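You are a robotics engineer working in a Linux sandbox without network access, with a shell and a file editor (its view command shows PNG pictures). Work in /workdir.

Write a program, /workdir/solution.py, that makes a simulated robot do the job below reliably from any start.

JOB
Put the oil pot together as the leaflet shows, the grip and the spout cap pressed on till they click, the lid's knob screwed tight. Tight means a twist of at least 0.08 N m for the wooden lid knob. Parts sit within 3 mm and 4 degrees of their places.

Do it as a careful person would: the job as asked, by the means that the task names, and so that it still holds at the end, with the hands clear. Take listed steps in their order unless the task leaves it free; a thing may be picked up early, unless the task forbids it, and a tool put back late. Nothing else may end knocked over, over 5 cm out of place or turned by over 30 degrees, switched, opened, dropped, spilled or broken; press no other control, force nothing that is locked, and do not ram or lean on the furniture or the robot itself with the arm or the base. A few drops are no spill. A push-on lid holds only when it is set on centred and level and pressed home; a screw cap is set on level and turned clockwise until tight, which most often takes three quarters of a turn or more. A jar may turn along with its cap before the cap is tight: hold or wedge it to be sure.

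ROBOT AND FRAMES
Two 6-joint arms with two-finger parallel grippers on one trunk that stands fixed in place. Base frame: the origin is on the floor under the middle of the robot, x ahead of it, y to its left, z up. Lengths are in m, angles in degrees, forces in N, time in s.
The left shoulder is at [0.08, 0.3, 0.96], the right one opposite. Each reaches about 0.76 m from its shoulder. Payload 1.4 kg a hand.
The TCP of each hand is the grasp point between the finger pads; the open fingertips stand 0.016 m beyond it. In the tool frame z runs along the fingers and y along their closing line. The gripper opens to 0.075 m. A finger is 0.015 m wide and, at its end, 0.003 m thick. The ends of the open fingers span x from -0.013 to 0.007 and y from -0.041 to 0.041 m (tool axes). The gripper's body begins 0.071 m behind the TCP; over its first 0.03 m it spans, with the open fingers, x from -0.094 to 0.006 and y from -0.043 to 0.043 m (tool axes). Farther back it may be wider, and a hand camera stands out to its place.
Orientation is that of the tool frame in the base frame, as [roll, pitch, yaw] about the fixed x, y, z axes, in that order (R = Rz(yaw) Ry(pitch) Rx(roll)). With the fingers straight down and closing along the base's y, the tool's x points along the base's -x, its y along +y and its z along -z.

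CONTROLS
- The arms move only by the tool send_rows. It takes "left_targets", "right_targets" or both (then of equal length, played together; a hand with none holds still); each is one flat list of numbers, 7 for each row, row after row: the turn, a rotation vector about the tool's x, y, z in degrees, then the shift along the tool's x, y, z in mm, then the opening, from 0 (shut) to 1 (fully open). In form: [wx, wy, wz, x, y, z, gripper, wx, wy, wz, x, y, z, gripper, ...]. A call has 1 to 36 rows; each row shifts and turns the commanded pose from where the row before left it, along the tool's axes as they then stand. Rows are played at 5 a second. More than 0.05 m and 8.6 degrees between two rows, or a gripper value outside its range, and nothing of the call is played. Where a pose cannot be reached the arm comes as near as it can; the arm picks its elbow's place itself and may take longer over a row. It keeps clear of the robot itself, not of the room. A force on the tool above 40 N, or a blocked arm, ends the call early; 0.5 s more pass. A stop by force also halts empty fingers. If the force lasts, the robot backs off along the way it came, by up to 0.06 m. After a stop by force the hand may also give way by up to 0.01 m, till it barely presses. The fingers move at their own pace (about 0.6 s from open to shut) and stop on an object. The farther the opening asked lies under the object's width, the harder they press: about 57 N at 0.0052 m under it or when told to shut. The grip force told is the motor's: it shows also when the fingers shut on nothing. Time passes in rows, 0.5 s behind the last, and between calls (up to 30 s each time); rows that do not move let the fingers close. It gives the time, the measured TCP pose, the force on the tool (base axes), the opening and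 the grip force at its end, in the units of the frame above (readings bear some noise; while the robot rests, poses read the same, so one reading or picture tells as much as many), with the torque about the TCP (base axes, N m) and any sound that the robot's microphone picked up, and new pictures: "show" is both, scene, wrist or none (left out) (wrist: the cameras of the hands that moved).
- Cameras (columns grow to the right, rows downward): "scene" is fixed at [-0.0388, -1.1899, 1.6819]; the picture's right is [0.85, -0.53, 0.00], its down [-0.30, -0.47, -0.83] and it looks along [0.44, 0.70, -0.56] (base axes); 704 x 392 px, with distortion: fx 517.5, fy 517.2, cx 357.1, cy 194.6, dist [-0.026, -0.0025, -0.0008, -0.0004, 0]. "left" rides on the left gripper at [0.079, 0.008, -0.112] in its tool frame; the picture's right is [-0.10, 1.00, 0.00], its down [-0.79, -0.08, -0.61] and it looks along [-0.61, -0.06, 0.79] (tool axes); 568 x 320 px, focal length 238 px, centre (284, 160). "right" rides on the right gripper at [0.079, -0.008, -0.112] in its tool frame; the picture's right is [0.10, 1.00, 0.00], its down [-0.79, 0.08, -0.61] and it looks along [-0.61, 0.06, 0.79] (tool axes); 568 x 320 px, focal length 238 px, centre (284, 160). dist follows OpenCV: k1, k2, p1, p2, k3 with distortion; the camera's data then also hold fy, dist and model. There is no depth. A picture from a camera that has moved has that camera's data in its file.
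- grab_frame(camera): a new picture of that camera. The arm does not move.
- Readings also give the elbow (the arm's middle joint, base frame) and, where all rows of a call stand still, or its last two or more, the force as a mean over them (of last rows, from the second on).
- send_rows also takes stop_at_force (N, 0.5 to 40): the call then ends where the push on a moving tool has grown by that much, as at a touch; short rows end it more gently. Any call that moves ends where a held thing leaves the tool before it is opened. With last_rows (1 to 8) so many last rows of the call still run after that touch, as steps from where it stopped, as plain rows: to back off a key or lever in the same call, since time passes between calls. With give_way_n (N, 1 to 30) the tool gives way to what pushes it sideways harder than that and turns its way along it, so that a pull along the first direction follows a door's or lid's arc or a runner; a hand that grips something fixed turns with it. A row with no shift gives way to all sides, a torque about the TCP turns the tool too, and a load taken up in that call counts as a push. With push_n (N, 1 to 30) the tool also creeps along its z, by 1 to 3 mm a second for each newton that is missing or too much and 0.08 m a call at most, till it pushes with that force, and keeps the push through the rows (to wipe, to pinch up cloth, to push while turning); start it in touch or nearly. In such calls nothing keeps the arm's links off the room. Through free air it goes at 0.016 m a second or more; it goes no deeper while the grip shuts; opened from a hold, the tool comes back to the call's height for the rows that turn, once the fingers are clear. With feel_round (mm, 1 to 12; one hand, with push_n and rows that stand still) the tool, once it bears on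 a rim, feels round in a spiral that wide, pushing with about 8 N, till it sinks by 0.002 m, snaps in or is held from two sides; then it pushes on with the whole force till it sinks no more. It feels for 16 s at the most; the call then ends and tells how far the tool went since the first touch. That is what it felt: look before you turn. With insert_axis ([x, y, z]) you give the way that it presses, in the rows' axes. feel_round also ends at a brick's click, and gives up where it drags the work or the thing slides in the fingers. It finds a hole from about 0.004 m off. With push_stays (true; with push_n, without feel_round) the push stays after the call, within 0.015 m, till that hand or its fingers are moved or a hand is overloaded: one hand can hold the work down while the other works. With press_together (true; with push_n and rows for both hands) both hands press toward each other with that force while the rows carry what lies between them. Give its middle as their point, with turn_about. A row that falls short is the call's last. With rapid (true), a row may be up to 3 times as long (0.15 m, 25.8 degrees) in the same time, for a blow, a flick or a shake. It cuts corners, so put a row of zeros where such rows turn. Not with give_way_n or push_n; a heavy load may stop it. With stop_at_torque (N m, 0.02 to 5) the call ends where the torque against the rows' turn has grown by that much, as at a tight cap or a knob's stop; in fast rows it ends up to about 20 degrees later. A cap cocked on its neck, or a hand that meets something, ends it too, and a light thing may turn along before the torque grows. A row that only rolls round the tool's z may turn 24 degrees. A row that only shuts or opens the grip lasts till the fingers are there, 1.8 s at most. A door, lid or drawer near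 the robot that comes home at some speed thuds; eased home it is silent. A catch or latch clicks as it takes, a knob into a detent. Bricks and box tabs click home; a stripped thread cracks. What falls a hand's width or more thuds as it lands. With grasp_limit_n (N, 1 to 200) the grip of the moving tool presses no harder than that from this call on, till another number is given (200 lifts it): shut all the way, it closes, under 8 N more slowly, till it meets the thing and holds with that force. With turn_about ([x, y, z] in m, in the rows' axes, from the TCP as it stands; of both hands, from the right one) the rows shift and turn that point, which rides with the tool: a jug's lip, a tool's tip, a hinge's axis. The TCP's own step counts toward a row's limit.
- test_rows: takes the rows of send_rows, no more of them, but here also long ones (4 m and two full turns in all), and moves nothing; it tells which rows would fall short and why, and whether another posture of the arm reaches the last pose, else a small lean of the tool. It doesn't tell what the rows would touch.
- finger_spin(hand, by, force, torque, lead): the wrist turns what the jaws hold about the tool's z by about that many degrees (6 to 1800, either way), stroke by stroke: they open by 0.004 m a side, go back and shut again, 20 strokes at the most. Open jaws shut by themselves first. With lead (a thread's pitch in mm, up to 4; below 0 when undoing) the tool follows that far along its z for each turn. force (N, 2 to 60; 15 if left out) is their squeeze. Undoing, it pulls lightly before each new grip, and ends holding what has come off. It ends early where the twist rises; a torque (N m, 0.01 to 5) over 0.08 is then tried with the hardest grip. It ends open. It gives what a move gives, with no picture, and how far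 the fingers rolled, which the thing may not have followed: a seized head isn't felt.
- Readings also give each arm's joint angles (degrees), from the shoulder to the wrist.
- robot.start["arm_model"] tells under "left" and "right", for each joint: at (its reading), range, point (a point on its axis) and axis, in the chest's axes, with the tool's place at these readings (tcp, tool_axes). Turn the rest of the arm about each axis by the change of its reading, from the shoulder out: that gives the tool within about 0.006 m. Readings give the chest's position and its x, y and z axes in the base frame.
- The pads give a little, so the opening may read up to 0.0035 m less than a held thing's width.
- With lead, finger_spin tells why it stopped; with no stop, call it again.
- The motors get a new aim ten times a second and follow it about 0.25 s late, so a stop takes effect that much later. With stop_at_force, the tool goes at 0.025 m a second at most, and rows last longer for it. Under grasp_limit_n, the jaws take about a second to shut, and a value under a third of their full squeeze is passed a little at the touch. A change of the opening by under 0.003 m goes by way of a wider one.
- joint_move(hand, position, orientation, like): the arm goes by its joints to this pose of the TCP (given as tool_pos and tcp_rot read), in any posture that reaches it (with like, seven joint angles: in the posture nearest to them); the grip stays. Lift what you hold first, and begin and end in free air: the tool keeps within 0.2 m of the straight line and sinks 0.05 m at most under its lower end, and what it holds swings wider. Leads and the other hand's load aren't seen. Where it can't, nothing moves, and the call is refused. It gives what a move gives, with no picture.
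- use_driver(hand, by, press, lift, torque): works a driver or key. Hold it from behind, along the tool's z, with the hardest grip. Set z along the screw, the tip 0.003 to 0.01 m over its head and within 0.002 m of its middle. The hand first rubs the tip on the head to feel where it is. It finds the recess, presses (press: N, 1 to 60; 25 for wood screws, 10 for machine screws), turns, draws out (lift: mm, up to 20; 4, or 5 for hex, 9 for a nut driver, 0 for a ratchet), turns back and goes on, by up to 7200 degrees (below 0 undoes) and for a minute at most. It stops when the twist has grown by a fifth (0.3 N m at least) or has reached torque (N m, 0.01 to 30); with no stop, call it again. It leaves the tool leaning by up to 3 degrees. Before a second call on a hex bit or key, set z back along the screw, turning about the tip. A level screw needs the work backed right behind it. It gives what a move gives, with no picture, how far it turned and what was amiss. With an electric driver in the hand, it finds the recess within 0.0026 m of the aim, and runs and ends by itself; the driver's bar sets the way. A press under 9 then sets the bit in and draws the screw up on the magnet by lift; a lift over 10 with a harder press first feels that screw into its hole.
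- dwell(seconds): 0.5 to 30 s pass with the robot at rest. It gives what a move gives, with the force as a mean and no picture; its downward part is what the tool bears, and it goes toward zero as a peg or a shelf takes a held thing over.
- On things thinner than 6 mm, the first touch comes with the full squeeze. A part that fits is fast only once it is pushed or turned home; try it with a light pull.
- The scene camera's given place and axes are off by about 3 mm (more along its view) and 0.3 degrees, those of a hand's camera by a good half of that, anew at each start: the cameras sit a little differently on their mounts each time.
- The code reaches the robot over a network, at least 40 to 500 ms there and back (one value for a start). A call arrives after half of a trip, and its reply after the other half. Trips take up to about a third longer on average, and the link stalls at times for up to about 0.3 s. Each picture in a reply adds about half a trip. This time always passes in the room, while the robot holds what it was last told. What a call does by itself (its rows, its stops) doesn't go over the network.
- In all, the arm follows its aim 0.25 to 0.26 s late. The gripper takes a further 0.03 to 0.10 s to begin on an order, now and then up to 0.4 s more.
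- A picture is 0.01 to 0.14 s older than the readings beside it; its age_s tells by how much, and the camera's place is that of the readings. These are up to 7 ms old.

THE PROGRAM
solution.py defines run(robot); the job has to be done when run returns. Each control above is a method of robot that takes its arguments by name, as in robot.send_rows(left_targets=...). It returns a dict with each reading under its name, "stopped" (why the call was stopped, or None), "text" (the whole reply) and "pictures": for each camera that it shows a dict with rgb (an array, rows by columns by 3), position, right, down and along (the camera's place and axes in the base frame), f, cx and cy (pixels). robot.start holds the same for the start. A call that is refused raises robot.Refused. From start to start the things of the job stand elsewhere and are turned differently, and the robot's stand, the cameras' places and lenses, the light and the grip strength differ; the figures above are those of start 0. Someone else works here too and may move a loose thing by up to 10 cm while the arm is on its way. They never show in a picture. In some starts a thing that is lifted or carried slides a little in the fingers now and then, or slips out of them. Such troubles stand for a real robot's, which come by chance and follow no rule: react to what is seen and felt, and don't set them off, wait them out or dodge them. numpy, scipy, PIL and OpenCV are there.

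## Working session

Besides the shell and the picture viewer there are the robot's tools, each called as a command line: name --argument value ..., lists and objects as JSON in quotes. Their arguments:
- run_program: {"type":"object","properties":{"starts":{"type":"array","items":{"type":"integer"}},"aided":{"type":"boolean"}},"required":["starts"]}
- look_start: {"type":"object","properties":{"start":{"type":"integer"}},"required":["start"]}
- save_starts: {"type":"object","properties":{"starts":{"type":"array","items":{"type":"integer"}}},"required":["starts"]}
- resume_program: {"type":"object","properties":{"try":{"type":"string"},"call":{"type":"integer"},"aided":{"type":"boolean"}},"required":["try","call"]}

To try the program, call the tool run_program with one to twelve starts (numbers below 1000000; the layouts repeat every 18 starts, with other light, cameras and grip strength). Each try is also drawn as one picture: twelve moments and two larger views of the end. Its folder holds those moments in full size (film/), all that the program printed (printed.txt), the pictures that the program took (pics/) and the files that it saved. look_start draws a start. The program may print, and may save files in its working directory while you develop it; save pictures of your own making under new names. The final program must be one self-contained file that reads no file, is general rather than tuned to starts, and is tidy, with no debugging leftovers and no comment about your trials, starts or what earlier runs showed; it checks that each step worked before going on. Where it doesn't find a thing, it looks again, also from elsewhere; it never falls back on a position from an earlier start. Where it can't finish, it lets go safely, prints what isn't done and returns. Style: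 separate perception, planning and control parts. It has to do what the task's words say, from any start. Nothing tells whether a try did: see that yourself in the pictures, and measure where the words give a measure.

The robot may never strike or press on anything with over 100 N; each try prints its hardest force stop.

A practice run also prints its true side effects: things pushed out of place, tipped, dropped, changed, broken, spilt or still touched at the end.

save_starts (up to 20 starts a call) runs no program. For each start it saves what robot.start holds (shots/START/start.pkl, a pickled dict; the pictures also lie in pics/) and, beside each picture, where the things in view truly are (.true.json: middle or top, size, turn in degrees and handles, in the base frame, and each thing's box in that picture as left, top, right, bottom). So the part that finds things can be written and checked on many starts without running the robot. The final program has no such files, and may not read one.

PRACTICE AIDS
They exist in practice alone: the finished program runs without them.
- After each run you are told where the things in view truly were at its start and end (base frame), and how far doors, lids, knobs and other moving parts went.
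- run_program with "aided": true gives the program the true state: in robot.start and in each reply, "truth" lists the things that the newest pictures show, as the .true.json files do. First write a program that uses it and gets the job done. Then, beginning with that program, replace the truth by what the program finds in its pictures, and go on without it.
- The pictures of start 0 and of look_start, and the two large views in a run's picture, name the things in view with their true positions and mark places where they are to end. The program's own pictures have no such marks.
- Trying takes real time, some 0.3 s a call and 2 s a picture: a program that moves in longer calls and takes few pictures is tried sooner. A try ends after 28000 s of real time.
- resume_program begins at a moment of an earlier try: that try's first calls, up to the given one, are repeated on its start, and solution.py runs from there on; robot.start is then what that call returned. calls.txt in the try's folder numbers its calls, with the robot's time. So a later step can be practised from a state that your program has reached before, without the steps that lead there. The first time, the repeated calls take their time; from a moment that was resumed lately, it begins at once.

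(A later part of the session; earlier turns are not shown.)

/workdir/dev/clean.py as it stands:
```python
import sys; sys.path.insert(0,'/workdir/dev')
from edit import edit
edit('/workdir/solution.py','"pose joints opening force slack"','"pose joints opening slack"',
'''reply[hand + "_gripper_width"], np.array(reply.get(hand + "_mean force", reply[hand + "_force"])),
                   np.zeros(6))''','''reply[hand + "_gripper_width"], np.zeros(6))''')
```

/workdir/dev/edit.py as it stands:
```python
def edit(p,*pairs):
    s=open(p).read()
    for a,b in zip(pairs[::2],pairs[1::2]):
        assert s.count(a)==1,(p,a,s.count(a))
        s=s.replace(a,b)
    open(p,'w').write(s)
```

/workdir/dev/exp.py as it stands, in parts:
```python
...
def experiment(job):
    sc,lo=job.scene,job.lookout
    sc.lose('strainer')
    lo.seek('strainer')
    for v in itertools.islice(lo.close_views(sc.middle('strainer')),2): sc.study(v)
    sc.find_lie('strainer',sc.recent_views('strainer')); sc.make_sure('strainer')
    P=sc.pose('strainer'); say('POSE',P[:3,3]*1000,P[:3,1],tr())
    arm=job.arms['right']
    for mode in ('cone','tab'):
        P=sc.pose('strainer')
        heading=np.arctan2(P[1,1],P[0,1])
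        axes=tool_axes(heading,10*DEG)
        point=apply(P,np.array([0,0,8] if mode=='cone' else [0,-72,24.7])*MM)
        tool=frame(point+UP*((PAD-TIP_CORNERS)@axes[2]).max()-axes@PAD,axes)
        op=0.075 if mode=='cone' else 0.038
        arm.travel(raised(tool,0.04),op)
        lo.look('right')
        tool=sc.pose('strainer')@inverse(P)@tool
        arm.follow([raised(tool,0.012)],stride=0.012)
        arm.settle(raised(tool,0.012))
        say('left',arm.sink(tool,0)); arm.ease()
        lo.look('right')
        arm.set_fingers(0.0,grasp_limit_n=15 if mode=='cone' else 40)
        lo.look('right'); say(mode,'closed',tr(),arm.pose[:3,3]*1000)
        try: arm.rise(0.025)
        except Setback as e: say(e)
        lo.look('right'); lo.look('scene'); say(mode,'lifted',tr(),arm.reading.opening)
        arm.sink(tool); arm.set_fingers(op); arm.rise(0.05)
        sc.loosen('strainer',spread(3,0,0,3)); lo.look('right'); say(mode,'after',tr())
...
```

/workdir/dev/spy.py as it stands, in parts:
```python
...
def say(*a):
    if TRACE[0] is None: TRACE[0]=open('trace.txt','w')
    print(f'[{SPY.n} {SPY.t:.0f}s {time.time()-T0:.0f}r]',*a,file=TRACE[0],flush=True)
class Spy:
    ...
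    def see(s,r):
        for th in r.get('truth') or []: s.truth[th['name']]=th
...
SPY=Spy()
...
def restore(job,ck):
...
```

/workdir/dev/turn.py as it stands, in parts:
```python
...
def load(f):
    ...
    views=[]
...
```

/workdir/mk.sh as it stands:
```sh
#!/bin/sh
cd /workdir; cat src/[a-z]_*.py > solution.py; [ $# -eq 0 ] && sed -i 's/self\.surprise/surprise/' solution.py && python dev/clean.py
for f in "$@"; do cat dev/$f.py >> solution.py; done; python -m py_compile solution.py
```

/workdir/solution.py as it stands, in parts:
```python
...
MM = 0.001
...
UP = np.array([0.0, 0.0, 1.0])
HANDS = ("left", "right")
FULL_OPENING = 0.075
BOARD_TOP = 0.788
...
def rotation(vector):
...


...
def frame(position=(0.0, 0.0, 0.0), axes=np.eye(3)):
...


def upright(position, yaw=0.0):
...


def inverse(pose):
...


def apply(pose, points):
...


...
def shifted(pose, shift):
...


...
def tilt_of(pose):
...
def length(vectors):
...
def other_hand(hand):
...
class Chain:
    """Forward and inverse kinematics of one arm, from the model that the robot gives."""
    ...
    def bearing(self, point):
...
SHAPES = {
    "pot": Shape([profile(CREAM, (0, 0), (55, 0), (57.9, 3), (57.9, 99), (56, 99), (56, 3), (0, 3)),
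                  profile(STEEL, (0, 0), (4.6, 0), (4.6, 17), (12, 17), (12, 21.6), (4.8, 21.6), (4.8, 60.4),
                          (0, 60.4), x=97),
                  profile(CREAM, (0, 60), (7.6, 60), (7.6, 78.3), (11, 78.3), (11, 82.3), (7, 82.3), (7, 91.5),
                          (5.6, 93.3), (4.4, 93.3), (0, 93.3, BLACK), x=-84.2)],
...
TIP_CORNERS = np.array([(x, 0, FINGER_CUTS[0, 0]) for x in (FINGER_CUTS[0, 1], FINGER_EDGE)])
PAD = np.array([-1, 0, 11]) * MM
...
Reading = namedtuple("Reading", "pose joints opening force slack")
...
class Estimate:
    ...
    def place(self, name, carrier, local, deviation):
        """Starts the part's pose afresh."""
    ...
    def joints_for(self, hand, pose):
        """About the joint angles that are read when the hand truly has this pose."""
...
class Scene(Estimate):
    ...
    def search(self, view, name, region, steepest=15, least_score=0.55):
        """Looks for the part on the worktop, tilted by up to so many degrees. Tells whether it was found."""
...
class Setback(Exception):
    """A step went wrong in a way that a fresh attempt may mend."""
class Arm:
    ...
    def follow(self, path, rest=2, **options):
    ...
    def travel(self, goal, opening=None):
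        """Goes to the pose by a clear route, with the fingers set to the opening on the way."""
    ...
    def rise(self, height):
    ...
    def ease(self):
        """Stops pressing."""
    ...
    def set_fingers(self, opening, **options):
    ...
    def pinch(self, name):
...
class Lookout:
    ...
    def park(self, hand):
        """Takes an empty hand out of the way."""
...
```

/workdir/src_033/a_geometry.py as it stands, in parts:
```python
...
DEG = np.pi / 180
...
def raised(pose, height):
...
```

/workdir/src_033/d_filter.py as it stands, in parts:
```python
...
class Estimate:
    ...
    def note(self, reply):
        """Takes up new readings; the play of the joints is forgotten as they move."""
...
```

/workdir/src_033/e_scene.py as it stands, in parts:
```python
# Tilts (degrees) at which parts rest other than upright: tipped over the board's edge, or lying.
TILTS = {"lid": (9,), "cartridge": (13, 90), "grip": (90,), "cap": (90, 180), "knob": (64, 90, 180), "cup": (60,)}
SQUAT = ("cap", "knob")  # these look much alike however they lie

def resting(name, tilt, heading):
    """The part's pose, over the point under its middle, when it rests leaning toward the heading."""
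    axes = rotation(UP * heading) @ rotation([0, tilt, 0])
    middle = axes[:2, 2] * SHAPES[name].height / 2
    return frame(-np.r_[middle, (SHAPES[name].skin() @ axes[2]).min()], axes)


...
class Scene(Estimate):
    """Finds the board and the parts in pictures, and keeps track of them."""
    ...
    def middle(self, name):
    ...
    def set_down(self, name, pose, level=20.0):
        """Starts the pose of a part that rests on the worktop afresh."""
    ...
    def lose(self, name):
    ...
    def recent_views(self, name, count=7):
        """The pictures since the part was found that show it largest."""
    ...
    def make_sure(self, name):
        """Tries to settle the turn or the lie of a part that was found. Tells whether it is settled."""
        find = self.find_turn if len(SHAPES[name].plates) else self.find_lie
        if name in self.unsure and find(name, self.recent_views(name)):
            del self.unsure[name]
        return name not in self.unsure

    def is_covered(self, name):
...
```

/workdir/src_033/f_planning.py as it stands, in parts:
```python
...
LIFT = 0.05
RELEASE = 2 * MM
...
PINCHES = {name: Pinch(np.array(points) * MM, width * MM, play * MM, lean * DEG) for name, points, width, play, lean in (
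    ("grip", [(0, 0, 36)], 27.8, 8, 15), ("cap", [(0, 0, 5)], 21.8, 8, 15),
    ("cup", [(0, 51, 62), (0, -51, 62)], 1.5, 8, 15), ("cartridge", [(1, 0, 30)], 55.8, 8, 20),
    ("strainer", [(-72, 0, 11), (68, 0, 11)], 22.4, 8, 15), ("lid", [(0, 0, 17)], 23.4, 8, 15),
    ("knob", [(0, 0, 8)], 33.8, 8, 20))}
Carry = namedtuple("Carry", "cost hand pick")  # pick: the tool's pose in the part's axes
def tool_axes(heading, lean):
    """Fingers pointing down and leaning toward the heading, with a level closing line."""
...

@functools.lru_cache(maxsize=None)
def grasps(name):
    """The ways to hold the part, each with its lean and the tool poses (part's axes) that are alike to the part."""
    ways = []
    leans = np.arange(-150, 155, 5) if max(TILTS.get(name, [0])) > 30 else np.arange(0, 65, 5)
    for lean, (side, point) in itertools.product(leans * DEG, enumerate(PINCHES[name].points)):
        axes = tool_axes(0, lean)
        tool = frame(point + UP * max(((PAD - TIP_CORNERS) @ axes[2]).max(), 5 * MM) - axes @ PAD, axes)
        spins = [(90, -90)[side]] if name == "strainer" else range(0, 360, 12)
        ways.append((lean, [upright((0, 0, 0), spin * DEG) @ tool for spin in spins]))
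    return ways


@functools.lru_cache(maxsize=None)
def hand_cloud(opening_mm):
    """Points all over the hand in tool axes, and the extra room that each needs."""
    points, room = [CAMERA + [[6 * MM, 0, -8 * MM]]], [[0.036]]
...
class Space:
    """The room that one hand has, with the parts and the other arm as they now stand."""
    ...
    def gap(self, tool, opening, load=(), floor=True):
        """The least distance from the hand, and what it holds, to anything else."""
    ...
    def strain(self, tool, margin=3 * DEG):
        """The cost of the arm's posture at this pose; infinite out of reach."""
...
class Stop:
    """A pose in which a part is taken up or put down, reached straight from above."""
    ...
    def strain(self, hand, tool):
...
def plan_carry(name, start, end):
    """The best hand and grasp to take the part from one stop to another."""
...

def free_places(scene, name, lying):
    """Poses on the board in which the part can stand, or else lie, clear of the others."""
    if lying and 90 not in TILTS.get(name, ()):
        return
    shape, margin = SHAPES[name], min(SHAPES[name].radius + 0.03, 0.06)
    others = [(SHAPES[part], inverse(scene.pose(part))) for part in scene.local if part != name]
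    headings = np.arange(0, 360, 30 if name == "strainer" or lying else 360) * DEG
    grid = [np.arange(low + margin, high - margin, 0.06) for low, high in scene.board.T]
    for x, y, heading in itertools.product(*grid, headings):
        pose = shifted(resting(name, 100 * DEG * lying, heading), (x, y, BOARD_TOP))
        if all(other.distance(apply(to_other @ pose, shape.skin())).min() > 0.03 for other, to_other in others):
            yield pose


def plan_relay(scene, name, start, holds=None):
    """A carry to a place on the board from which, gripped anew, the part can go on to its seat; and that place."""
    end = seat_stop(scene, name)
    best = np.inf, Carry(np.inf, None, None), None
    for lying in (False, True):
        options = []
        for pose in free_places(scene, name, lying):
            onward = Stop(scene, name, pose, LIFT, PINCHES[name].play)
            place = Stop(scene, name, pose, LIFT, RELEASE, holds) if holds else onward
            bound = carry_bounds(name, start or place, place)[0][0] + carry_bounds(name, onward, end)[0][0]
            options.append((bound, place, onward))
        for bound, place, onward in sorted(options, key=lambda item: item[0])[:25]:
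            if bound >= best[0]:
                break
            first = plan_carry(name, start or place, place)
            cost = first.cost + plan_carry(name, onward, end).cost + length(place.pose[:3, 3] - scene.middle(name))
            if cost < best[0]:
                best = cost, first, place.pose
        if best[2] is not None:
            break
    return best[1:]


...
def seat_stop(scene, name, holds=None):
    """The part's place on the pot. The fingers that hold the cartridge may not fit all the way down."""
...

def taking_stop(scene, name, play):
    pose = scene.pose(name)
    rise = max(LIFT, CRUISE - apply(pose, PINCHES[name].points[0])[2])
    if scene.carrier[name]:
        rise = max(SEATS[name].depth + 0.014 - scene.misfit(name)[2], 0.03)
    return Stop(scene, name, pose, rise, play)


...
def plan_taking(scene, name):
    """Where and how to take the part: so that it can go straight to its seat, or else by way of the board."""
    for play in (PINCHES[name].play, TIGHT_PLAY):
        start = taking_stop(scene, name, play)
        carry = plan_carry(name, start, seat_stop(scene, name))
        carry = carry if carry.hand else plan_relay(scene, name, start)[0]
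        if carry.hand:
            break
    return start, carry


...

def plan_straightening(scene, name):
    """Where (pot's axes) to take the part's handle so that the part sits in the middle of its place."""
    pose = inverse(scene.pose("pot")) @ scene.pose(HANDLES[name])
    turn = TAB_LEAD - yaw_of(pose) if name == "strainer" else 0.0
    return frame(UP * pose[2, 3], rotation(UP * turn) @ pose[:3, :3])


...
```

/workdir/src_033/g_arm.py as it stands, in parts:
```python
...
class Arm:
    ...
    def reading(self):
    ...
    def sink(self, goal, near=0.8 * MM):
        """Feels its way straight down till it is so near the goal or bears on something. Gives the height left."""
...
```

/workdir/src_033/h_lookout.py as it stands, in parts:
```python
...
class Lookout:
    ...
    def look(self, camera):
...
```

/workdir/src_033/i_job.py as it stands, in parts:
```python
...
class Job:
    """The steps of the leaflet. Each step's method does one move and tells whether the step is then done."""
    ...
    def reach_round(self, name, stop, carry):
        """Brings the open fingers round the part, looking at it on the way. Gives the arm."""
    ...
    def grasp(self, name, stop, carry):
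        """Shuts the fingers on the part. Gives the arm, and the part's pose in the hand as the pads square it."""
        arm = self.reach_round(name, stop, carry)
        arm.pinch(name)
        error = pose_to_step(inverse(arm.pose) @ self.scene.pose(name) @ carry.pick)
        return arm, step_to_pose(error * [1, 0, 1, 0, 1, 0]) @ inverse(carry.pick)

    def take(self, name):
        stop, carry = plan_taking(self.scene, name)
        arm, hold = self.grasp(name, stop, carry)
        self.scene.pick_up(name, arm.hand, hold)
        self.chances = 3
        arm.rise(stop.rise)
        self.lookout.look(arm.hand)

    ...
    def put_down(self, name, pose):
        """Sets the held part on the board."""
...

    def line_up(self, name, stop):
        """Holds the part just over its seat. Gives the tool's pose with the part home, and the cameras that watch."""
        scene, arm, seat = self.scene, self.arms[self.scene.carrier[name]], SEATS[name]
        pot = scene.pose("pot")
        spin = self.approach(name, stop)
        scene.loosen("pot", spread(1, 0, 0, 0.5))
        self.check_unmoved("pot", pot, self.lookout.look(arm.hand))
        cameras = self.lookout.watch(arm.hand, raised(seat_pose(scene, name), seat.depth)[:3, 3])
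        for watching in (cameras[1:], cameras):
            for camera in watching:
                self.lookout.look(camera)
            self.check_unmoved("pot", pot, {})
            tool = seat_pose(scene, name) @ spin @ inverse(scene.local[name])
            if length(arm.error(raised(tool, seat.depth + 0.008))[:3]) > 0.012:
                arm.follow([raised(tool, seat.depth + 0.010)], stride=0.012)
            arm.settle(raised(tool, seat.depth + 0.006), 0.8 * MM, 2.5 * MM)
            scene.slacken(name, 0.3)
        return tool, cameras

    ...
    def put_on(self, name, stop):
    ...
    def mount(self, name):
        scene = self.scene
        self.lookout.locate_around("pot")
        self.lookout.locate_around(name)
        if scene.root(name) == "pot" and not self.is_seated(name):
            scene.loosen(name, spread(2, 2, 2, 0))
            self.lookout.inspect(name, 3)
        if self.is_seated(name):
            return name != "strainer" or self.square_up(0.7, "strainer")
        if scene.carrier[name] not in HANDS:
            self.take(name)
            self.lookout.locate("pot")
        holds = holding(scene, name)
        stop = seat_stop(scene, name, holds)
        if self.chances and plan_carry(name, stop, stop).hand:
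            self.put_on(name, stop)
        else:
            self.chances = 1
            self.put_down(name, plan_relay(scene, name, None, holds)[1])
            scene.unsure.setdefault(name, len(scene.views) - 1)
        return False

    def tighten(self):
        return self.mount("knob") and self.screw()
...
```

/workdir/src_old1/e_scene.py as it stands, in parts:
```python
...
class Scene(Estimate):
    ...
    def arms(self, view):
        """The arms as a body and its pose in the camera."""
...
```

```bash
cd /workdir && cut -c1-260 runs/035_start241/trace.txt; ls runs/035_start241/pics | grep png | tr '\n' ' '
```

```text
[186 397s 414r] LOST strainer [ 511.7 -157.4  788. ] by None
[186 397s 414r] SEEK strainer
[187 402s 420r]   travel right [ 513.1 -157.   849.6] q [17. 40. 78. 43. 89.  5.] err [-0.1  0.2 -4.7 -0.3  0.2  0. ]
[188 403s 422r] look 0 right pot+.56/48/.9/.6/11 cup+.74/73/1.0/.2/36 grip+.97/83/1.0/1.0/6
[188 403s 422r]   search 0 strainer False [] 
[189 407s 427r]   travel right [ 511.5 -158.5  842.2] q [ 14.  40.  80.  45.  65. -56.] err [-1.6 -2.  -3.7 -0.2  0.5  0.1]
[190 408s 431r] look 1 right pot+.72/34/1.0/.4/8 grip+.93/65/1.0/1.0/2
[190 408s 431r]   search 1 strainer True [(0.77, [454.0, -134.0], 180), (0.4, [451.0, -162.0], 0)] err[ 15.  -18.    1.6] tilt 179.7/180 yaw -141.2
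[190 408s 431r] found strainer err[ 15.  -18.    1.6] tilt 179.7/180 yaw -141.2
[191 413s 437r]   travel right [ 456.3 -135.   863.8] q [22. 30. 92. 39. 89.  5.] err [ 0.3  0.4 -1.6 -0.5 -0.3  0.1]
[192 414s 439r] look 2 right stra+.84/173/1.0/1.0/1 pot+.86/70/1.0/.5/1 cup+.67/53/.9/.2/3 stra+.97/171/1.0/1.0/3 grip+1.00/34/1.0/.2/1
[193 417s 443r]   travel right [ 454.9 -136.6  856.3] q [ 19.  30.  94.  42.  65. -57.] err [-1.6 -3.3 -4.7  0.   0.6  0.2]
[194 418s 447r] look 3 right pot+.80/53/1.0/.6/2 stra+.84/139/1.0/.8/2 grip+.99/69/1.0/1.0/2
[194 418s 447r]   lie strainer True 3 [148.7  15.4] err[ 14.5 -17.8   1.9] tilt 179.7/180 yaw -42.4
[194 418s 448r]   turn strainer True 3 [58.6 -2.4] err[ 1.  -3.6  1.9] tilt 179.7/180 yaw 50.6
[194 418s 448r] POSE [ 454.5 -135.3  814.1] [ 1.  -0.1 -0. ] ([0.44, -0.131, 0.8], 180, 87.0, [0.788, 0.813])
[195 424s 453r]   travel right [ 451.6 -135.1  863. ] q [22. 35. 82. 52. 93. 29.] err [-0.5  0.2 -5.1 -0.7  0.6 -0.1]
[196 425s 456r] look 4 right pot+.63/94/.9/.5/1 cup+.90/71/1.0/.3/4 stra+.98/187/1.0/.9/0 grip+.95/40/1.0/.4/1 knob+.98/45/1.0/.5/1
[198 428s 459r]   settle right [ 0.2 -0.7 -1.  -0.4  0.1 -0. ]
[202 431s 464r]   sink -0.6 0.5,-0.7,6.5 L5 F1 | 1.5,-0.1,4.6 L7 F1 | 0.4,-0.7,1.6 L7 F1 | 0.6,0.3,-0.6 L7 F2
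[202 431s 464r] left -0.0005820666183551371
[204 433s 467r] look 5 right pot+.64/76/1.0/.5/19 cup+.83/35/1.0/.0/28 stra+.94/200/1.0/.9/12 grip+1.00/15/1.0/.0/1
[205 433s 470r]   TEXT {'grasp_limit_n': 15} stopped in row 2 (right hand): the held thing left the tool; the commanded pose is now the measured one
[205 435s 470r]   fingers right 0.0 -> 52.0 0.0
[207 437s 473r] look 6 right pot+.54/75/1.0/.5/3 cup+.69/44/1.0/.1/8 stra+.93/191/1.0/.9/39 grip+1.00/81/1.0/.8/1
[207 437s 473r] cone closed ([0.441, -0.13, 0.8], 180, 87.0, [0.788, 0.813]) [ 451.8 -135.5  827.7]
[209 440s 480r] look 7 right pot+.75/83/1.0/.5/0 cup+.67/71/1.0/.2/2 stra+.98/194/1.0/.9/6 grip+.99/86/1.0/1.0/0 knob+.89/31/1.0/.2/13
[210 440s 483r] look 8 scene pot+.57/55/1.0/.4/1 cup+.97/67/1.0/.7/4 cart+.79/23/1.0/.7/5 stra+.95/37/1.0/.5/0 grip+1.00/31/.9/1.0/0 knob+.79/15/.9/1.0/0 cap+1.00/15/.9/1.0/0 lid+.93/42/1.0/.9/1
[210 440s 483r] cone lifted ([0.441, -0.13, 0.8], 180, 87.0, [0.788, 0.813]) 0.0
[220 450s 498r]   sink 3.2 0.9,0.6,19.9 L2 F1 | 0.4,0.4,14.0 L2 F1 | 0.5,0.6,8.2 L2 F2 | 0.4,0.3,3.8 L2 F1 | 0.5,0.3,3.7 L4 F2 | 0.5,0.6,3.6 L6 F3 | 0.4,0.4,3.4 L8 F4 | 0.8,-0.1,3.3 L10 F7 | 1.0,-0.4,3.2 L13 F6
[221 452s 500r]   fingers right 75.0 -> 74.9 0.1
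[224 456s 508r] look 9 right pot+.81/84/1.0/.5/1 cup+.99/73/1.0/.4/2 stra+.98/181/1.0/.9/16 grip+.94/31/1.0/.2/0 knob+1.00/50/1.0/.7/0
[224 456s 508r] cone after ([0.443, -0.142, 0.8], 180, 88.0, [0.788, 0.813])
[225 459s 510r]   travel right [ 382.9 -143.2  846.4] q [ 24.  24. 105.  41.  93.  31.] err [-0.4  3.   2.1 -0.2 -0.5  0. ]
[226 461s 512r] look 10 right pot+.94/80/.9/.8/0 cup+.91/32/1.0/.5/1 stra+.99/107/1.0/.7/4 knob+1.00/72/1.0/1.0/0
[228 465s 517r]   settle right [-0.5  0.3  0.  -0.2 -0.   0.2]
[233 470s 523r]   sink -0.9 0.4,-1.0,5.9 L1 F2 | 0.0,0.7,4.0 L2 F1 | -0.2,1.1,1.8 L1 F1 | -0.2,0.7,0.1 L1 F1 | -0.7,0.4,-0.9 L0 F-0
[233 470s 523r] left -0.0009351827191858009
[234 471s 524r] look 11 right pot+.99/70/.9/.7/0 stra+1.00/48/1.0/.6/1 knob+1.00/53/1.0/1.0/1
[235 474s 526r]   fingers right 0.0 -> 0.1 34.1
[236 474s 528r] look 12 right pot+.88/73/.9/.7/1 stra+.96/117/1.0/.2/1 knob+1.00/52/1.0/1.0/0
[236 474s 528r] tab closed ([0.443, -0.142, 0.8], 180, 88.0, [0.788, 0.813]) [ 382.1 -142.9  806. ]
[238 477s 532r] look 13 right pot+.73/98/.9/.7/6 cup+.93/27/1.0/.1/4 stra+1.00/135/1.0/.3/2 grip+1.00/22/.0/.0/1 knob+.99/76/1.0/1.0/1
[239 477s 534r] look 14 scene pot+.57/56/1.0/.4/0 cup+.99/69/1.0/.7/1 cart+.84/26/1.0/.7/2 stra+.89/25/1.0/.2/0 grip+1.00/31/.9/1.0/0 cap+1.00/15/.9/1.0/0 lid+.93/43/1.0/.8/0
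[239 477s 534r] tab lifted ([0.443, -0.142, 0.8], 180, 88.0, [0.788, 0.813]) 0.0001
[245 483s 540r]   sink 0.3 1.3,1.3,18.6 L1 F0 | 0.7,0.7,13.6 L2 F1 | 0.4,-0.2,7.4 L2 F2 | -0.7,-0.4,4.2 L2 F2 | 0.1,-0.2,1.1 L1 F1 | -0.4,0.0,0.3 L2 F-0
[246 485s 542r]   fingers right 38.0 -> 37.9 0.1
[248 488s 547r] look 15 right pot+.96/75/1.0/.8/0 cup+.91/31/1.0/.5/1 stra+.95/102/1.0/.7/4 knob+1.00/70/1.0/1.0/2
[248 488s 547r] tab after ([0.443, -0.142, 0.8], 180, 88.0, [0.788, 0.813])
243_scene.png 246_right.png 248_right.png 250_right.png 253_right.png 255_right.png 263_right.png 265_right.png 266_right.png 269_right.png 270_scene.png 284_right.png 286_right.png 295_right.png 297_right.png 299_right.png 300_scene.png 309_right.png 
```

```bash
cd /workdir && python - <<'EOF'
import sys; sys.path.insert(0,'dev')
from edit import edit
edit('dev/exp.py',"for mode in ('cone','tab'):","for mode,lean in (('tab',0),('tab',15),('tab',30),('tab',-15)):",
"tool_axes(heading,10*DEG)","tool_axes(heading,lean*DEG)",
"say('left',arm.sink(tool,0))","say('left',arm.sink(raised(tool,-0.008),0))",
"arm.sink(tool); arm.set","arm.sink(raised(tool,0.002)); arm.set",
"lo.look('right'); lo.look('scene');","lo.look('right');")
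EOF
./mk.sh spy exp
```

```text
(no output)
```

resume_program --try "031_start241" --call 206 --aided true

```text
start 241: the program ran to its end; ended at 550 s after 116 calls; force stops 0; side effects: none; picture: runs/036_start241/film.png
truly, at the start (base frame, m): oil pot middle [0.5, 0.043, 0.838], turned -90.0 degrees; filter cup middle [0.53, 0.228, 0.827], turned 173.0 degrees; charcoal cartridge middle [0.501, -0.259, 0.809], turned 77.0 degrees; mesh strainer middle [0.497, -0.155, 0.8], turned -90.0 degrees; oil pot lid middle [0.42, 0.457, 0.805], turned 26.0 degrees; wooden lid knob middle [0.423, -0.316, 0.801], turned 170.0 degrees; wooden grip middle [0.396, -0.119, 0.821], turned -178.0 degrees; spout cap middle [0.384, -0.215, 0.797], turned 43.0 degrees; chilli middle [0.645, -0.25, 0.813], turned -96.0 degrees; chilli middle [0.685, -0.25, 0.812], turned -82.0 degrees; green prep board middle [0.47, 0.05, 0.784], turned -90.0 degrees; wooden board middle [0.75, -0.245, 0.791], turned 0.0 degrees; garlic bulb middle [0.75, -0.2, 0.828], turned -90.0 degrees; dry goods cupboard door middle [0.369, -0.196, 0.448], turned to 0.0 degrees (shut 0.0, open 108.0); ginger root middle [0.84, -0.245, 0.816], turned -70.0 degrees
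truly, at the end (base frame, m): oil pot middle [0.5, 0.043, 0.838], turned -90.0 degrees; filter cup middle [0.499, 0.05, 0.871], turned 139.0 degrees; charcoal cartridge middle [0.498, 0.051, 0.857], turned 113.0 degrees; mesh strainer middle [0.443, -0.128, 0.8], turned 86.0 degrees; oil pot lid middle [0.42, 0.457, 0.805], turned 26.0 degrees; wooden lid knob middle [0.423, -0.316, 0.801], turned 170.0 degrees; wooden grip middle [0.5, -0.047, 0.843], turned 164.0 degrees; spout cap middle [0.5, 0.134, 0.879], turned 81.0 degrees; green prep board middle [0.47, 0.05, 0.784], turned -90.0 degrees; chilli middle [0.645, -0.25, 0.813], turned -96.0 degrees; oil pot leaflet middle [0.715, 0.045, 0.9], turned -90.0 degrees; wooden board middle [0.75, -0.245, 0.791], turned 0.0 degrees; dry goods cupboard door middle [0.369, -0.196, 0.448], turned to 0.0 degrees (shut 0.0, open 108.0); top drawer middle [0.571, 0.232, 0.672], slid to 0.0 (shut 0.0, open 0.475); white bowl with a dark rim middle [0.68, 0.3, 0.81], turned -90.0 degrees
truly, parts that move: dry goods cupboard door turns from 0 (shut) to 108 (open) degrees: 0 at the start, 0 to 0 on the way, 0 at the end; top drawer slides from 0 (shut) to 475 (open) mm: 0 at the start, 0 to 0 on the way, 0 at the end
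```

```bash
cd /workdir && grep -v -E "look|travel|settle" $(ls -d runs/* | tail -1)/trace.txt | cut -c1-260 | tail -n +8
```

```text
[194 418s 28r] POSE [ 454.3 -135.6  814.1] [ 1.  -0.1 -0. ] ([0.44, -0.131, 0.8], 180, 87.0, [0.788, 0.813])
[204 434s 43r]   sink 3.4 -0.5,0.9,15.2 L5 F1 | -0.6,0.0,8.7 L4 F0 | 0.6,0.3,5.7 L6 F1 | 0.3,0.6,3.9 L7 F2 | 0.4,0.3,3.6 L9 F3 | 0.5,0.4,3.4 L12 F4
[204 434s 43r] left 0.003395486425499583
[207 438s 48r]   fingers right 0.0 -> 21.1 37.0
[208 439s 51r] tab closed ([0.44, -0.131, 0.801], 180, 87.0, [0.788, 0.813]) [ 381.3 -130.9  802.4]
[210 442s 57r] tab lifted ([0.438, -0.132, 0.821], 179, 87.0, [0.807, 0.834]) 0.0211
[215 447s 65r]   sink -0.0 -0.9,0.6,14.5 L3 F0 | 1.6,1.6,10.1 L5 F1 | 0.6,1.2,5.1 L5 F0 | 0.3,0.7,2.7 L5 F3 | -0.7,-0.2,-0.0 L4 F-0
[216 448s 66r]   fingers right 38.0 -> 37.8 0.0
[218 451s 70r] tab after ([0.439, -0.13, 0.8], 180, 87.0, [0.788, 0.813])
[233 468s 92r]   sink 2.8 2.5,0.7,18.1 L6 F0 | -0.1,0.6,9.8 L4 F1 | 1.0,0.5,6.9 L6 F1 | 0.2,0.5,3.5 L6 F2 | 0.2,0.8,3.1 L9 F3 | 0.4,0.5,3.2 L12 F6 | 0.6,0.1,2.8 L14 F7
[233 468s 92r] left 0.0027704401553346747
[236 472s 98r]   fingers right 0.0 -> 21.0 36.8
[237 473s 100r] tab closed ([0.439, -0.13, 0.801], 180, 86.0, [0.788, 0.813]) [ 378.  -129.8  803.2]
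[239 476s 105r] tab lifted ([0.435, -0.132, 0.82], 179, 87.0, [0.806, 0.834]) 0.021
[245 481s 112r]   sink -0.3 0.8,1.2,14.2 L4 F-0 | -0.1,1.0,8.7 L4 F0 | -0.2,0.5,3.5 L3 F0 | -0.7,0.1,1.8 L3 F1 | -0.4,0.5,0.8 L4 F3 | -0.1,1.2,-0.3 L4 F1
[246 482s 113r]   fingers right 38.0 -> 38.0 0.1
[248 486s 117r] tab after ([0.44, -0.131, 0.8], 180, 87.0, [0.788, 0.813])
[262 501s 133r]   sink 3.3 1.2,0.9,16.0 L6 F2 | 0.6,-0.3,9.7 L6 F1 | 0.6,0.1,5.1 L6 F1 | 0.2,-0.3,3.5 L7 F5 | 0.1,-0.1,3.4 L10 F6 | 0.1,0.1,3.3 L13 F7
[262 501s 133r] left 0.0032945309871809103
[265 505s 140r]   fingers right 0.0 -> 21.0 36.9
[266 506s 142r] tab closed ([0.44, -0.13, 0.801], 180, 87.0, [0.788, 0.813]) [ 375.4 -130.1  803.6]
[268 509s 147r] tab lifted ([0.435, -0.133, 0.819], 179, 87.0, [0.805, 0.834]) 0.021
[273 514s 154r]   sink 0.5 0.0,1.4,14.7 L4 F1 | -0.2,0.9,8.5 L3 F1 | 0.5,0.7,4.0 L3 F0 | -0.1,0.4,1.9 L3 F0 | -0.1,0.1,0.5 L4 F2
[274 515s 155r]   fingers right 38.0 -> 38.0 0.0
[276 518s 159r] tab after ([0.442, -0.13, 0.8], 180, 87.0, [0.788, 0.813])
[286 532s 174r]   sink 5.8 1.3,0.6,15.9 L7 F1 | 1.1,0.8,9.6 L6 F1 | 1.5,0.3,6.5 L8 F2 | 1.4,0.4,5.9 L11 F3 | 1.4,0.5,5.8 L13 F4
[286 532s 174r] left 0.005768244340864204
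[289 536s 179r]   fingers right 0.0 -> 21.0 36.5
[290 537s 182r] tab closed ([0.443, -0.129, 0.801], 180, 86.0, [0.788, 0.813]) [ 387.8 -129.   804.7]
[292 540s 188r] tab lifted ([0.442, -0.13, 0.821], 180, 86.0, [0.808, 0.834]) 0.021
[298 546s 198r]   sink 0.5 0.9,1.2,15.2 L2 F-0 | -0.5,0.5,10.1 L3 F0 | 0.4,1.5,6.4 L5 F-1 | 0.4,0.4,2.9 L4 F0 | 0.5,0.4,2.0 L5 F0 | 0.6,0.3,0.5 L6 F0
[299 547s 199r]   fingers right 38.0 -> 38.1 0.0
[301 550s 203r] tab after ([0.443, -0.128, 0.8], 180, 86.0, [0.788, 0.813])
```

```bash
cd /workdir && python - <<'EOF'
import sys; sys.path.insert(0,'dev')
from edit import edit
edit('src/e_scene.py',
'''# Tilts (degrees) at which parts rest other than upright: tipped over the board's edge, or lying.
TILTS = {"lid": (9,), "cartridge": (13, 90), "grip": (90,), "cap": (90, 180), "knob": (64, 90, 180), "cup": (60,)}''',
'''# Tilts (degrees) at which parts rest other than upright: tipped over the board's edge, lying or upturned.
TILTS = {"lid": (9,), "cartridge": (13, 90), "grip": (90,), "cap": (90, 180), "knob": (64, 90, 180), "cup": (60,),
         "strainer": (180,)}''',
'''        find = self.find_turn if len(SHAPES[name].plates) else self.find_lie
        if name in self.unsure and find(name, self.recent_views(name)):
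            del self.unsure[name]
        return name not in self.unsure
''',
'''        finds = [self.find_turn if len(SHAPES[name].plates) else self.find_lie]
        if name == "strainer" and (name in self.dropped or self.is_upturned(name)):
            finds.insert(0, self.find_lie)
        if name in self.unsure and all(find(name, self.recent_views(name)) for find in finds):
            del self.unsure[name]
        return name not in self.unsure

    def is_upturned(self, name):
        """Whether the part is the strainer, and has to be turned over before it can go on."""
        return name == "strainer" and tilt_of(self.pose(name)) > 60 * DEG
''')
edit('src/f_planning.py',
'''@functools.lru_cache(maxsize=None)
def grasps(name):''',
'''def pinching(point, lean):
    """The tool's pose, closing along y, with the lowest corner of its fingertips as low as the point under its pads."""
    axes = tool_axes(0, lean)
    return frame(point + UP * max(((PAD - TIP_CORNERS) @ axes[2]).max(), 5 * MM) - axes @ PAD, axes)


@functools.lru_cache(maxsize=None)
def grasps(name):''',
'''    leans = np.arange(-150, 155, 5) if max(TILTS.get(name, [0])) > 30 else np.arange(0, 65, 5)
''','''    leans = np.arange(0, 65, 5) if name in ("strainer", "lid") else np.arange(-150, 155, 5)
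''',
'''        axes = tool_axes(0, lean)
        tool = frame(point + UP * max(((PAD - TIP_CORNERS) @ axes[2]).max(), 5 * MM) - axes @ PAD, axes)
        spins''','''        tool = pinching(point, lean)
        spins''',
'''def free_places(scene, name, lying):
    """Poses on the board in which the part can stand, or else lie, clear of the others."""
    if lying and 90 not in TILTS.get(name, ()):
        return
''','''def free_places(scene, name, tilt):
    """Poses on the board in which the part, at this tilt, is clear of the others."""
''',
'''30 if name == "strainer" or lying else 360)''','''30 if name == "strainer" or tilt else 360)''',
'''resting(name, 100 * DEG * lying, heading)''','''resting(name, tilt, heading)''',
'''    for lying in (False, True):
        options = []
        for pose in free_places(scene, name, lying):''','''    for tilt in (0, 100 * DEG) if 90 in TILTS[name] else (0,):
        options = []
        for pose in free_places(scene, name, tilt):''',
'''    for lying in (False, True):
        for pose in sorted(free_places(scene, name, lying),''','''    for tilt in (0, 100 * DEG, 180 * DEG):
        for pose in sorted(free_places(scene, name, tilt),''',
'''def plan_straightening(scene, name):''',
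'''def plan_righting(scene, hand, hold):
    """The cost and the tool's pose that stand the held strainer on its rim, from where it tips onto its foot."""
    space, skin = Space(scene, hand, ["strainer"], other_arm=False), apply(hold, SHAPES["strainer"].skin())
    spots = np.unique([pose[:3, 3] for pose in free_places(scene, "strainer", 0)], axis=0)
    best = np.inf, None
    for spot, turn, lean, roll in itertools.product(spots, (-30, 0, 30), range(60, 101, 10), range(-110, 111, 22)):
        axes = tool_axes(space.chain.bearing(spot) + turn * DEG, lean * DEG) @ rotation(UP * roll * DEG)
        points, up = skin @ axes.T, axes @ hold[:3, 2]
        if up[2] > 0.08:
            tool = frame(spot + up * [0.05, 0.05, 0] - points[points[:, 2].argmin()], axes)
            crowding = 15 * abs(spot[0] - scene.board[:, 0].mean()) + 0.4 / length(spot - scene.middle("pot"))
            cost = max(space.strain(tool), space.strain(raised(tool, LIFT))) + crowding + 4 * (1 - up[2])
            if cost < best[0] and space.gap(tool, FULL_OPENING) > 0.008:
                best = cost, tool
    return best


def plan_taking_upturned(scene, name):
    """Where and how to take the upturned strainer, by its tab that lies flat, so that it can be righted."""
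    sides = [(90, (-70, 0, -22)), (-90, (70, 0, -22))]
    picks = [frame(axes=rotation([0, np.pi, 0]) @ rotation(UP * spin * DEG)) @ pinching(np.array(point) * MM, lean * DEG)
             for spin, point in sides for lean in (-25, -10, 10, 30)]
    holds = {(hand, number): [pick] for hand in HANDS for number, pick in enumerate(picks)}
    stop = Stop(scene, name, scene.pose(name), LIFT, PINCHES[name].play, holds)
    best = Carry(np.inf, None, None)
    for hand, number in holds:
        cost, pick = stop.best((hand, number))
        if cost < best.cost:
            cost += plan_righting(scene, hand, inverse(pick))[0]
            best = min(best, Carry(cost, hand, pick), key=lambda carry: carry.cost)
    return stop, best


def plan_straightening(scene, name):''')
edit('src/i_job.py',
'''        arm = self.reach_round(name, stop, carry)
        arm.pinch(name)
''','''        arm = self.reach_round(name, stop, carry)
        if self.scene.is_upturned(name):  # its tab is caught only by fingertips that touch the board
            arm.sink(raised(arm.pose, -0.01))
            arm.ease()
        arm.pinch(name)
''',
'''        stop, carry = plan_taking(self.scene, name)
''','''        stop, carry = (plan_taking_upturned if self.scene.is_upturned(name) else plan_taking)(self.scene, name)
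''',
'''    def line_up(self, name, stop):''',
'''    def turn_over(self, name):
        """Stands the held, upturned strainer on its rim and lets it tip onto its foot."""
        scene, arm = self.scene, self.arms[self.scene.carrier[name]]
        tool = plan_righting(scene, arm.hand, scene.local[name])[1]
        if tool is None:
            raise Setback(f"the {name} cannot be turned over as it is held")
        self.lookout.park(other_hand(arm.hand))
        arm.travel(raised(tool, LIFT))
        arm.follow([raised(tool, 0.015)], stride=0.012)
        arm.sink(tool)
        scene.lose(name)
        arm.set_fingers(FULL_OPENING)
        arm.rise(LIFT)

    def line_up(self, name, stop):''',
'''        if self.chances and plan_carry(name, stop, stop).hand:
''','''        if scene.is_upturned(name):
            self.turn_over(name)
        elif self.chances and plan_carry(name, stop, stop).hand:
''')
EOF
./mk.sh spy; cat > dev/flip.py <<'EOF'
import sys,pickle,time; sys.path.insert(0,'/workdir')
import solution as S
from solution import *
for ckf,pos in (('033_start241/ck_185',[(0.455,-0.135),(0.5,-0.22)]),):
    ck=pickle.load(open(f'/workdir/runs/{ckf}.pkl','rb'))
    sc=Scene({h:Chain(ck['start'],h) for h in HANDS})
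    for k,v in ck['scene'].items(): setattr(sc,k,v)
    sc.readings={h:Reading(*ck['readings'][h]) for h in HANDS}
    print(sc.chains['right'].limits/DEG, sc.board*1000)
    for p in pos:
      for yaw in range(0,360,30):
        sc.set_down('strainer',shifted(resting('strainer',np.pi,yaw*DEG),(*p,BOARD_TOP)),1)
        t=time.time(); stop,c=plan_taking_upturned(sc,'strainer')
        tabdir=np.degrees(np.arctan2(*-sc.pose('strainer')[1::-1,1]))
        if c.hand is None: print(p,round(tabdir),'none',[k for k in stop.choices if np.isfinite(stop.best(k)[0])]); continue
        cost,tool=plan_righting(sc,c.hand,inverse(c.pick))
        print(p,round(tabdir),c.hand,round(c.cost,1),'q',(sc.joints_for(c.hand,stop.pose@c.pick)/DEG).round(),'->',(sc.joints_for(c.hand,tool)/DEG).round(),tool[:3,3]*1000,'tilt',round(tilt_of(tool@inverse(c.pick))/DEG),'%.1fs'%(time.time()-t))
EOF
OMP_NUM_THREADS=1 python dev/flip.py
```

```text
[[-148.  173.]
 [ -88.  118.]
 [  24.  175.]
 [ -88.   88.]
 [   2.  178.]
 [-118.  118.]] [[ 360. -350.]
 [ 580.  445.]]
(0.455, -0.135) -90 none [('right', 0), ('right', 1), ('right', 2), ('right', 3), ('right', 5), ('right', 6)]
(0.455, -0.135) -60 right 5.4 q [ 0. 62. 57. 73. 68. 63.] -> [  9.  11. 155. -67.  89.   4.] [ 477.5 -230.4  908.2] tilt 75 4.9s
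(0.455, -0.135) -30 none [('right', 6), ('right', 7)]
(0.455, -0.135) 0 none [('right', 6), ('right', 7)]
(0.455, -0.135) 30 none []
(0.455, -0.135) 60 none []
(0.455, -0.135) 90 none [('right', 0)]
(0.455, -0.135) 120 right 5.1 q [ 47.  50.  80.  57. 113. -66.] -> [  9.  11. 155. -67.  89.   4.] [ 477.5 -230.4  908.2] tilt 75 5.0s
(0.455, -0.135) 150 right 5.4 q [ 48.  30. 117.  27. 113. -98.] -> [  9.  11. 155. -67.  89.   4.] [ 477.5 -230.4  908.2] tilt 75 4.7s
(0.455, -0.135) 180 left 6.1 q [  65.   53.   74.   39.  111. -114.] -> [ 52.  50.  85. -38.  90.   3.] [ 478.4 -228.   908.2] tilt 75 2.6s
(0.455, -0.135) -150 none [('right', 1), ('right', 2), ('right', 3)]
(0.455, -0.135) -120 none [('right', 0), ('right', 1), ('right', 2), ('right', 3)]
(0.5, -0.22) -90 right 5.2 q [-14.  51.  78.  56.  65.  79.] -> [  9.  11. 155. -67.  89.   4.] [ 477.5 -230.4  908.2] tilt 75 4.2s
(0.5, -0.22) -60 none [('right', 0), ('right', 1), ('right', 2), ('right', 6), ('right', 7)]
(0.5, -0.22) -30 none [('right', 6), ('right', 7)]
(0.5, -0.22) 0 none [('right', 6), ('right', 7)]
(0.5, -0.22) 30 none [('right', 6), ('right', 7)]
(0.5, -0.22) 60 none [('right', 6), ('right', 7)]
(0.5, -0.22) 90 none [('right', 0), ('right', 1), ('right', 6), ('right', 7)]
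(0.5, -0.22) 120 right 5.2 q [ 35.  44.  91.  46. 114. -80.] -> [  9.  11. 155. -67.  89.   4.] [ 477.5 -230.4  908.2] tilt 75 5.1s
(0.5, -0.22) 150 right 6.9 q [  32.   26.  125.   16.  111. -116.] -> [  9.  11. 155. -67.  89.   4.] [ 477.5 -230.4  908.2] tilt 75 2.4s
(0.5, -0.22) 180 none [('right', 1), ('right', 2), ('right', 3)]
(0.5, -0.22) -150 none [('right', 1), ('right', 2), ('right', 3)]
(0.5, -0.22) -120 none [('right', 0), ('right', 1), ('right', 2), ('right', 3)]
```

```bash
cd /workdir && python - <<'EOF'
import sys,re; sys.path.insert(0,'dev')
from edit import edit
s=open('src/f_planning.py').read()
s=s[:s.index('def plan_righting(')]+s[s.index('def plan_straightening('):]
open('src/f_planning.py','w').write(s)
s=open('src/i_job.py').read()
s=s[:s.index('    def turn_over(')]+s[s.index('    def line_up('):]
open('src/i_job.py','w').write(s)
edit('src/f_planning.py',
'''        ways.append((lean, [upright((0, 0, 0), spin * DEG) @ tool for spin in spins]))
    return ways
''','''        ways.append((lean, [upright((0, 0, 0), spin * DEG) @ tool for spin in spins]))
    if name == "strainer":  # and by its tab from underneath, for when it lies upturned
        for lean, side in itertools.product(np.arange(-30, 31, 10) * DEG, (-1, 1)):
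            underside = frame(UP * SHAPES[name].height, rotation([0, np.pi, 0]) @ rotation(UP * side * 90 * DEG))
            ways.append((lean, [underside @ pinching(np.array([-70 * side, 0, 2]) * MM, lean)]))
    return ways
''',
'''    """A carry to a place on the board from which, gripped anew, the part can go on to its seat; and that place."""
    end = seat_stop(scene, name)
''','''    """A carry to a place on the board from which, gripped anew, the part can go on; and that place."""
    end = next_stop(scene, name)
    tilts = [180] if scene.is_upturned(name) else [0, 100] if 90 in TILTS[name] else [0]
''',
'''    for tilt in (0, 100 * DEG) if 90 in TILTS[name] else (0,):
        options = []
        for pose in free_places(scene, name, tilt):''','''    for tilt in tilts:
        options = []
        for pose in free_places(scene, name, tilt * DEG):''',
'''def taking_stop(scene, name, play):''',
'''def rim_stop(scene, name, holds=None):
    """A roomy place on the board where the strainer, stood on its rim with its tab up, will tip onto its foot."""
    def crowding(spot):
        return 15 * abs(spot[0] - scene.board[:, 0].mean()) + 0.4 / length(spot - scene.middle("pot"))

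    standing = resting(name, 84 * DEG, 0) @ upright((0, 0, 0), -90 * DEG)
    for spot in sorted(np.unique([pose[:3, 3] for pose in free_places(scene, name, 0)], axis=0), key=crowding):
        stop = Stop(scene, name, shifted(standing, spot + [0.04, 0, 0]), LIFT, RELEASE, holds)
        if plan_carry(name, stop, stop).hand:
            return stop
    return None


def next_stop(scene, name, holds=None):
    """Where the part has to go next."""
    return scene.is_upturned(name) and rim_stop(scene, name, holds) or seat_stop(scene, name, holds)


def taking_stop(scene, name, play):''',
'''so that it can go straight to its seat, or else''','''so that it can go straight on, or else''',
'''plan_carry(name, start, seat_stop(scene, name))''','''plan_carry(name, start, next_stop(scene, name))''')
edit('src/i_job.py',
'''(plan_taking_upturned if self.scene.is_upturned(name) else plan_taking)(self.scene, name)''','''plan_taking(self.scene, name)''',
'''        stop = seat_stop(scene, name, holds)
        if scene.is_upturned(name):
            self.turn_over(name)
        elif self.chances and plan_carry(name, stop, stop).hand:
            self.put_on(name, stop)
        else:
            self.chances = 1
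            self.put_down(name, plan_relay(scene, name, None, holds)[1])
            scene.unsure.setdefault(name, len(scene.views) - 1)
''','''        stop = next_stop(scene, name, holds)
        if not (self.chances and plan_carry(name, stop, stop).hand):
            self.chances = 1
            self.put_down(name, plan_relay(scene, name, None, holds)[1])
            scene.unsure.setdefault(name, len(scene.views) - 1)
        elif scene.is_upturned(name):
            self.put_down(name, stop.pose)
            scene.lose(name)
        else:
            self.put_on(name, stop)
''')
EOF
./mk.sh spy; cat > dev/flip.py <<'EOF'
import sys,pickle,time,glob,re; sys.path.insert(0,'/workdir')
import solution as S
from solution import *
rng=np.random.default_rng(int(sys.argv[1]))
seen={}
for d in sorted(glob.glob('/workdir/runs/0[23]*/trace.txt')):
    m=re.search(r'\[(\d+) [^\]]*\] CHECKPOINT step 5',open(d).read())
    if m: seen[int(d.split('start')[1].split('/')[0])%18]=d.replace('trace.txt',f'ck_{m[1]}.pkl')
for lay,f in sorted(seen.items())[int(sys.argv[1])%2::2]:
    ck=pickle.load(open(f,'rb'))
    sc=Scene({h:Chain(ck['start'],h) for h in HANDS})
    for k,v in ck['scene'].items(): setattr(sc,k,v)
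    sc.readings={h:Reading(*ck['readings'][h]) for h in HANDS}
    P=list(free_places(sc,'strainer',np.pi)); P=[p for p in P if length(p[:3,3]-sc.pose('pot')[:3,3])<0.25]
    out=[]
    for i in rng.choice(len(P),6):
        sc.set_down('strainer',P[i],1)
        t=time.time(); stop,c=plan_taking(sc,'strainer'); end=next_stop(sc,'strainer')
        tabdir=np.degrees(np.arctan2(*-sc.pose('strainer')[1::-1,1]))
        kind='direct' if plan_carry('strainer',stop,end).hand else 'relay' if c.hand else 'NOGRASP' if not plan_carry('strainer',stop,stop).hand else 'NORELAY'
        out.append(f'{tabdir:.0f}:{kind}/{time.time()-t:.0f}s')
    print(lay,(end.pose[:2,3]*1000).round(),sorted({k[0][0] for k in end.choices if k[1]>=26 and np.isfinite(end.best(k)[0])}),*out,flush=True)
EOF
export OMP_NUM_THREADS=1; python dev/flip.py 0 > /tmp/f0 2>&1 & python dev/flip.py 1 > /tmp/f1 2>&1; wait; cat /tmp/f0 /tmp/f1
```

```text
0 [ 508. -425.] ['r'] -0:NORELAY/2s -0:relay/1s 150:direct/0s -0:NOGRASP/3s 120:direct/0s -30:relay/1s
2 [ 458. -340.] ['r'] 90:relay/1s -60:direct/0s -30:relay/2s 150:direct/0s 90:relay/2s 30:NORELAY/3s
4 [508. 200.] ['l'] -120:direct/0s 150:relay/2s 180:relay/1s -150:relay/1s -120:relay/2s -0:relay/1s
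6 [ 558. -325.] ['r'] -120:relay/2s 60:NORELAY/2s 180:relay/1s 150:relay/1s 120:direct/0s -90:relay/1s
8 [503. 125.] ['l', 'r'] 60:direct/0s -30:relay/1s -0:relay/1s -30:relay/1s 150:relay/1s 90:relay/2s
10 [ 558. -390.] ['r'] -0:NORELAY/3s -150:relay/2s 60:NORELAY/3s 30:NORELAY/3s -60:NOGRASP/3s 90:relay/2s
12 [ 508. -380.] ['r'] 60:relay/2s -150:relay/1s -90:NORELAY/3s 150:direct/0s 120:relay/1s -60:relay/1s
14 [ 508. -325.] ['r'] -90:NORELAY/2s 120:relay/1s -90:NORELAY/3s 60:NORELAY/2s 60:relay/3s -0:NOGRASP/2s
16 [ 508. -350.] ['r'] -90:direct/0s -120:relay/1s 90:relay/1s 150:direct/0s -90:relay/1s -120:relay/1s
1 [ 498. -325.] ['r'] -150:relay/1s -90:direct/0s 120:relay/1s 150:relay/1s -0:relay/1s -90:relay/1s
3 [ 508. -335.] ['r'] -60:NORELAY/2s 180:relay/1s -90:relay/1s -0:NORELAY/2s 30:NORELAY/2s -90:direct/0s
5 [ 448. -275.] ['r'] 150:direct/0s -90:relay/1s 120:direct/0s 90:relay/1s -120:relay/1s -0:NORELAY/2s
7 [ 508. -230.] ['r'] 90:relay/1s -30:relay/1s -60:NOGRASP/3s -0:NORELAY/2s -150:relay/1s 150:relay/1s
9 [ 408. -230.] ['l', 'r'] -120:relay/1s -90:relay/2s -150:relay/2s 180:direct/0s 150:relay/2s -150:relay/2s
11 [ 558. -285.] ['r'] 150:relay/1s -150:relay/1s -150:relay/1s 180:relay/1s 60:NORELAY/3s 90:relay/1s
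13 [ 558. -390.] ['r'] 120:NORELAY/2s 180:relay/1s -120:relay/1s -90:NORELAY/2s -90:NORELAY/2s -60:NOGRASP/2s
15 [ 498. -390.] ['r'] -0:NOGRASP/2s -90:relay/1s -150:relay/1s 180:direct/0s 60:relay/1s -120:relay/1s
17 [ 508. -380.] ['r'] -60:NORELAY/2s 180:relay/1s 120:direct/0s -150:relay/2s -90:NORELAY/3s 120:relay/2s
```

```bash
cd /workdir && python - <<'EOF'
import sys,re; sys.path.insert(0,'dev')
from edit import edit
edit('src/f_planning.py',
'''    def crowding(spot):
        return 15 * abs(spot[0] - scene.board[:, 0].mean()) + 0.4 / length(spot - scene.middle("pot"))
''','''    def cost(spot):
        from_part, from_pot = (length(spot - scene.middle(part)) for part in (name, "pot"))
        return 15 * abs(spot[0] - scene.board[:, 0].mean()) + 0.4 / from_pot + 6 * from_part
''','key=crowding','key=cost')
EOF
./mk.sh spy; export OMP_NUM_THREADS=1; python dev/flip.py 0 > /tmp/f0 2>&1 & python dev/flip.py 1 > /tmp/f1 2>&1; wait; cat /tmp/f0 /tmp/f1 | sed 's/\/[0-9]s//g'
```

```text
0 [ 508. -425.] ['r'] -0:relay -0:relay 150:direct -0:NOGRASP 120:direct -30:relay
2 [458. 260.] ['l'] 90:relay -60:direct -30:relay 150:direct 90:relay 30:relay
4 [ 508. -340.] ['r'] -120:direct 150:relay 180:relay -150:relay -120:direct -0:relay
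6 [ 558. -325.] ['r'] -120:direct 60:relay 180:relay 150:relay 120:direct -90:relay
8 [ 503. -355.] ['r'] 60:direct -30:relay -0:relay -30:relay 150:relay 90:relay
10 [ 558. -330.] ['r'] -0:relay -150:direct 60:relay 30:relay -60:NOGRASP 90:relay
12 [ 508. -380.] ['r'] 60:relay -150:relay -90:relay 150:direct 120:relay -60:relay
14 [508. 215.] ['l'] -90:relay 120:relay -90:relay 60:relay 60:relay -0:NOGRASP
16 [508. 190.] ['l', 'r'] -90:direct -120:direct 90:relay 150:direct -90:relay -120:direct
1 [498. 275.] ['l'] -150:direct -90:direct 120:relay 150:relay -0:relay -90:relay
3 [ 508. -275.] ['r'] -60:relay 180:relay -90:relay -0:relay 30:relay -90:direct
5 [448. 145.] ['l', 'r'] 150:direct -90:relay 120:direct 90:direct -120:direct -0:relay
7 [508. 310.] ['l'] 90:relay -30:relay -60:NOGRASP -0:relay -150:direct 150:relay
9 [ 408. -230.] ['l', 'r'] -120:relay -90:relay -150:relay 180:direct 150:relay -150:relay
11 [558. 255.] ['l'] 150:relay -150:direct -150:relay 180:relay 60:relay 90:direct
13 [558. 210.] ['l'] 120:relay 180:relay -120:direct -90:relay -90:relay -60:NOGRASP
15 [498. 150.] ['l', 'r'] -0:NOGRASP -90:relay -150:direct 180:direct 60:direct -120:direct
17 [ 508. -380.] ['r'] -60:relay 180:relay 120:direct -150:relay -90:relay 120:relay
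```

```bash
cd /workdir && cat > dev/exp.py <<'EOF'

def run(robot):
    SPY.robot=robot; SPY.see(robot.start)
    ck=pickle.load(open(open('/workdir/dev/resume.txt').read().strip(),'rb')); SPY.start=ck['start']; job=Job(SPY); restore(job,ck)
    r=SPY.dwell(seconds=0.5); job.scene.note(r); job.step=-1
    for a in job.arms.values(): a.aim=a.reading.pose; a.opening=FULL_OPENING
    job.scene.lose('strainer')
    globals()['LASTSTEP']=5
    try: job.run()
    except Exception: traceback.print_exc()
EOF
./mk.sh spy exp
```

```text
(no output)
```

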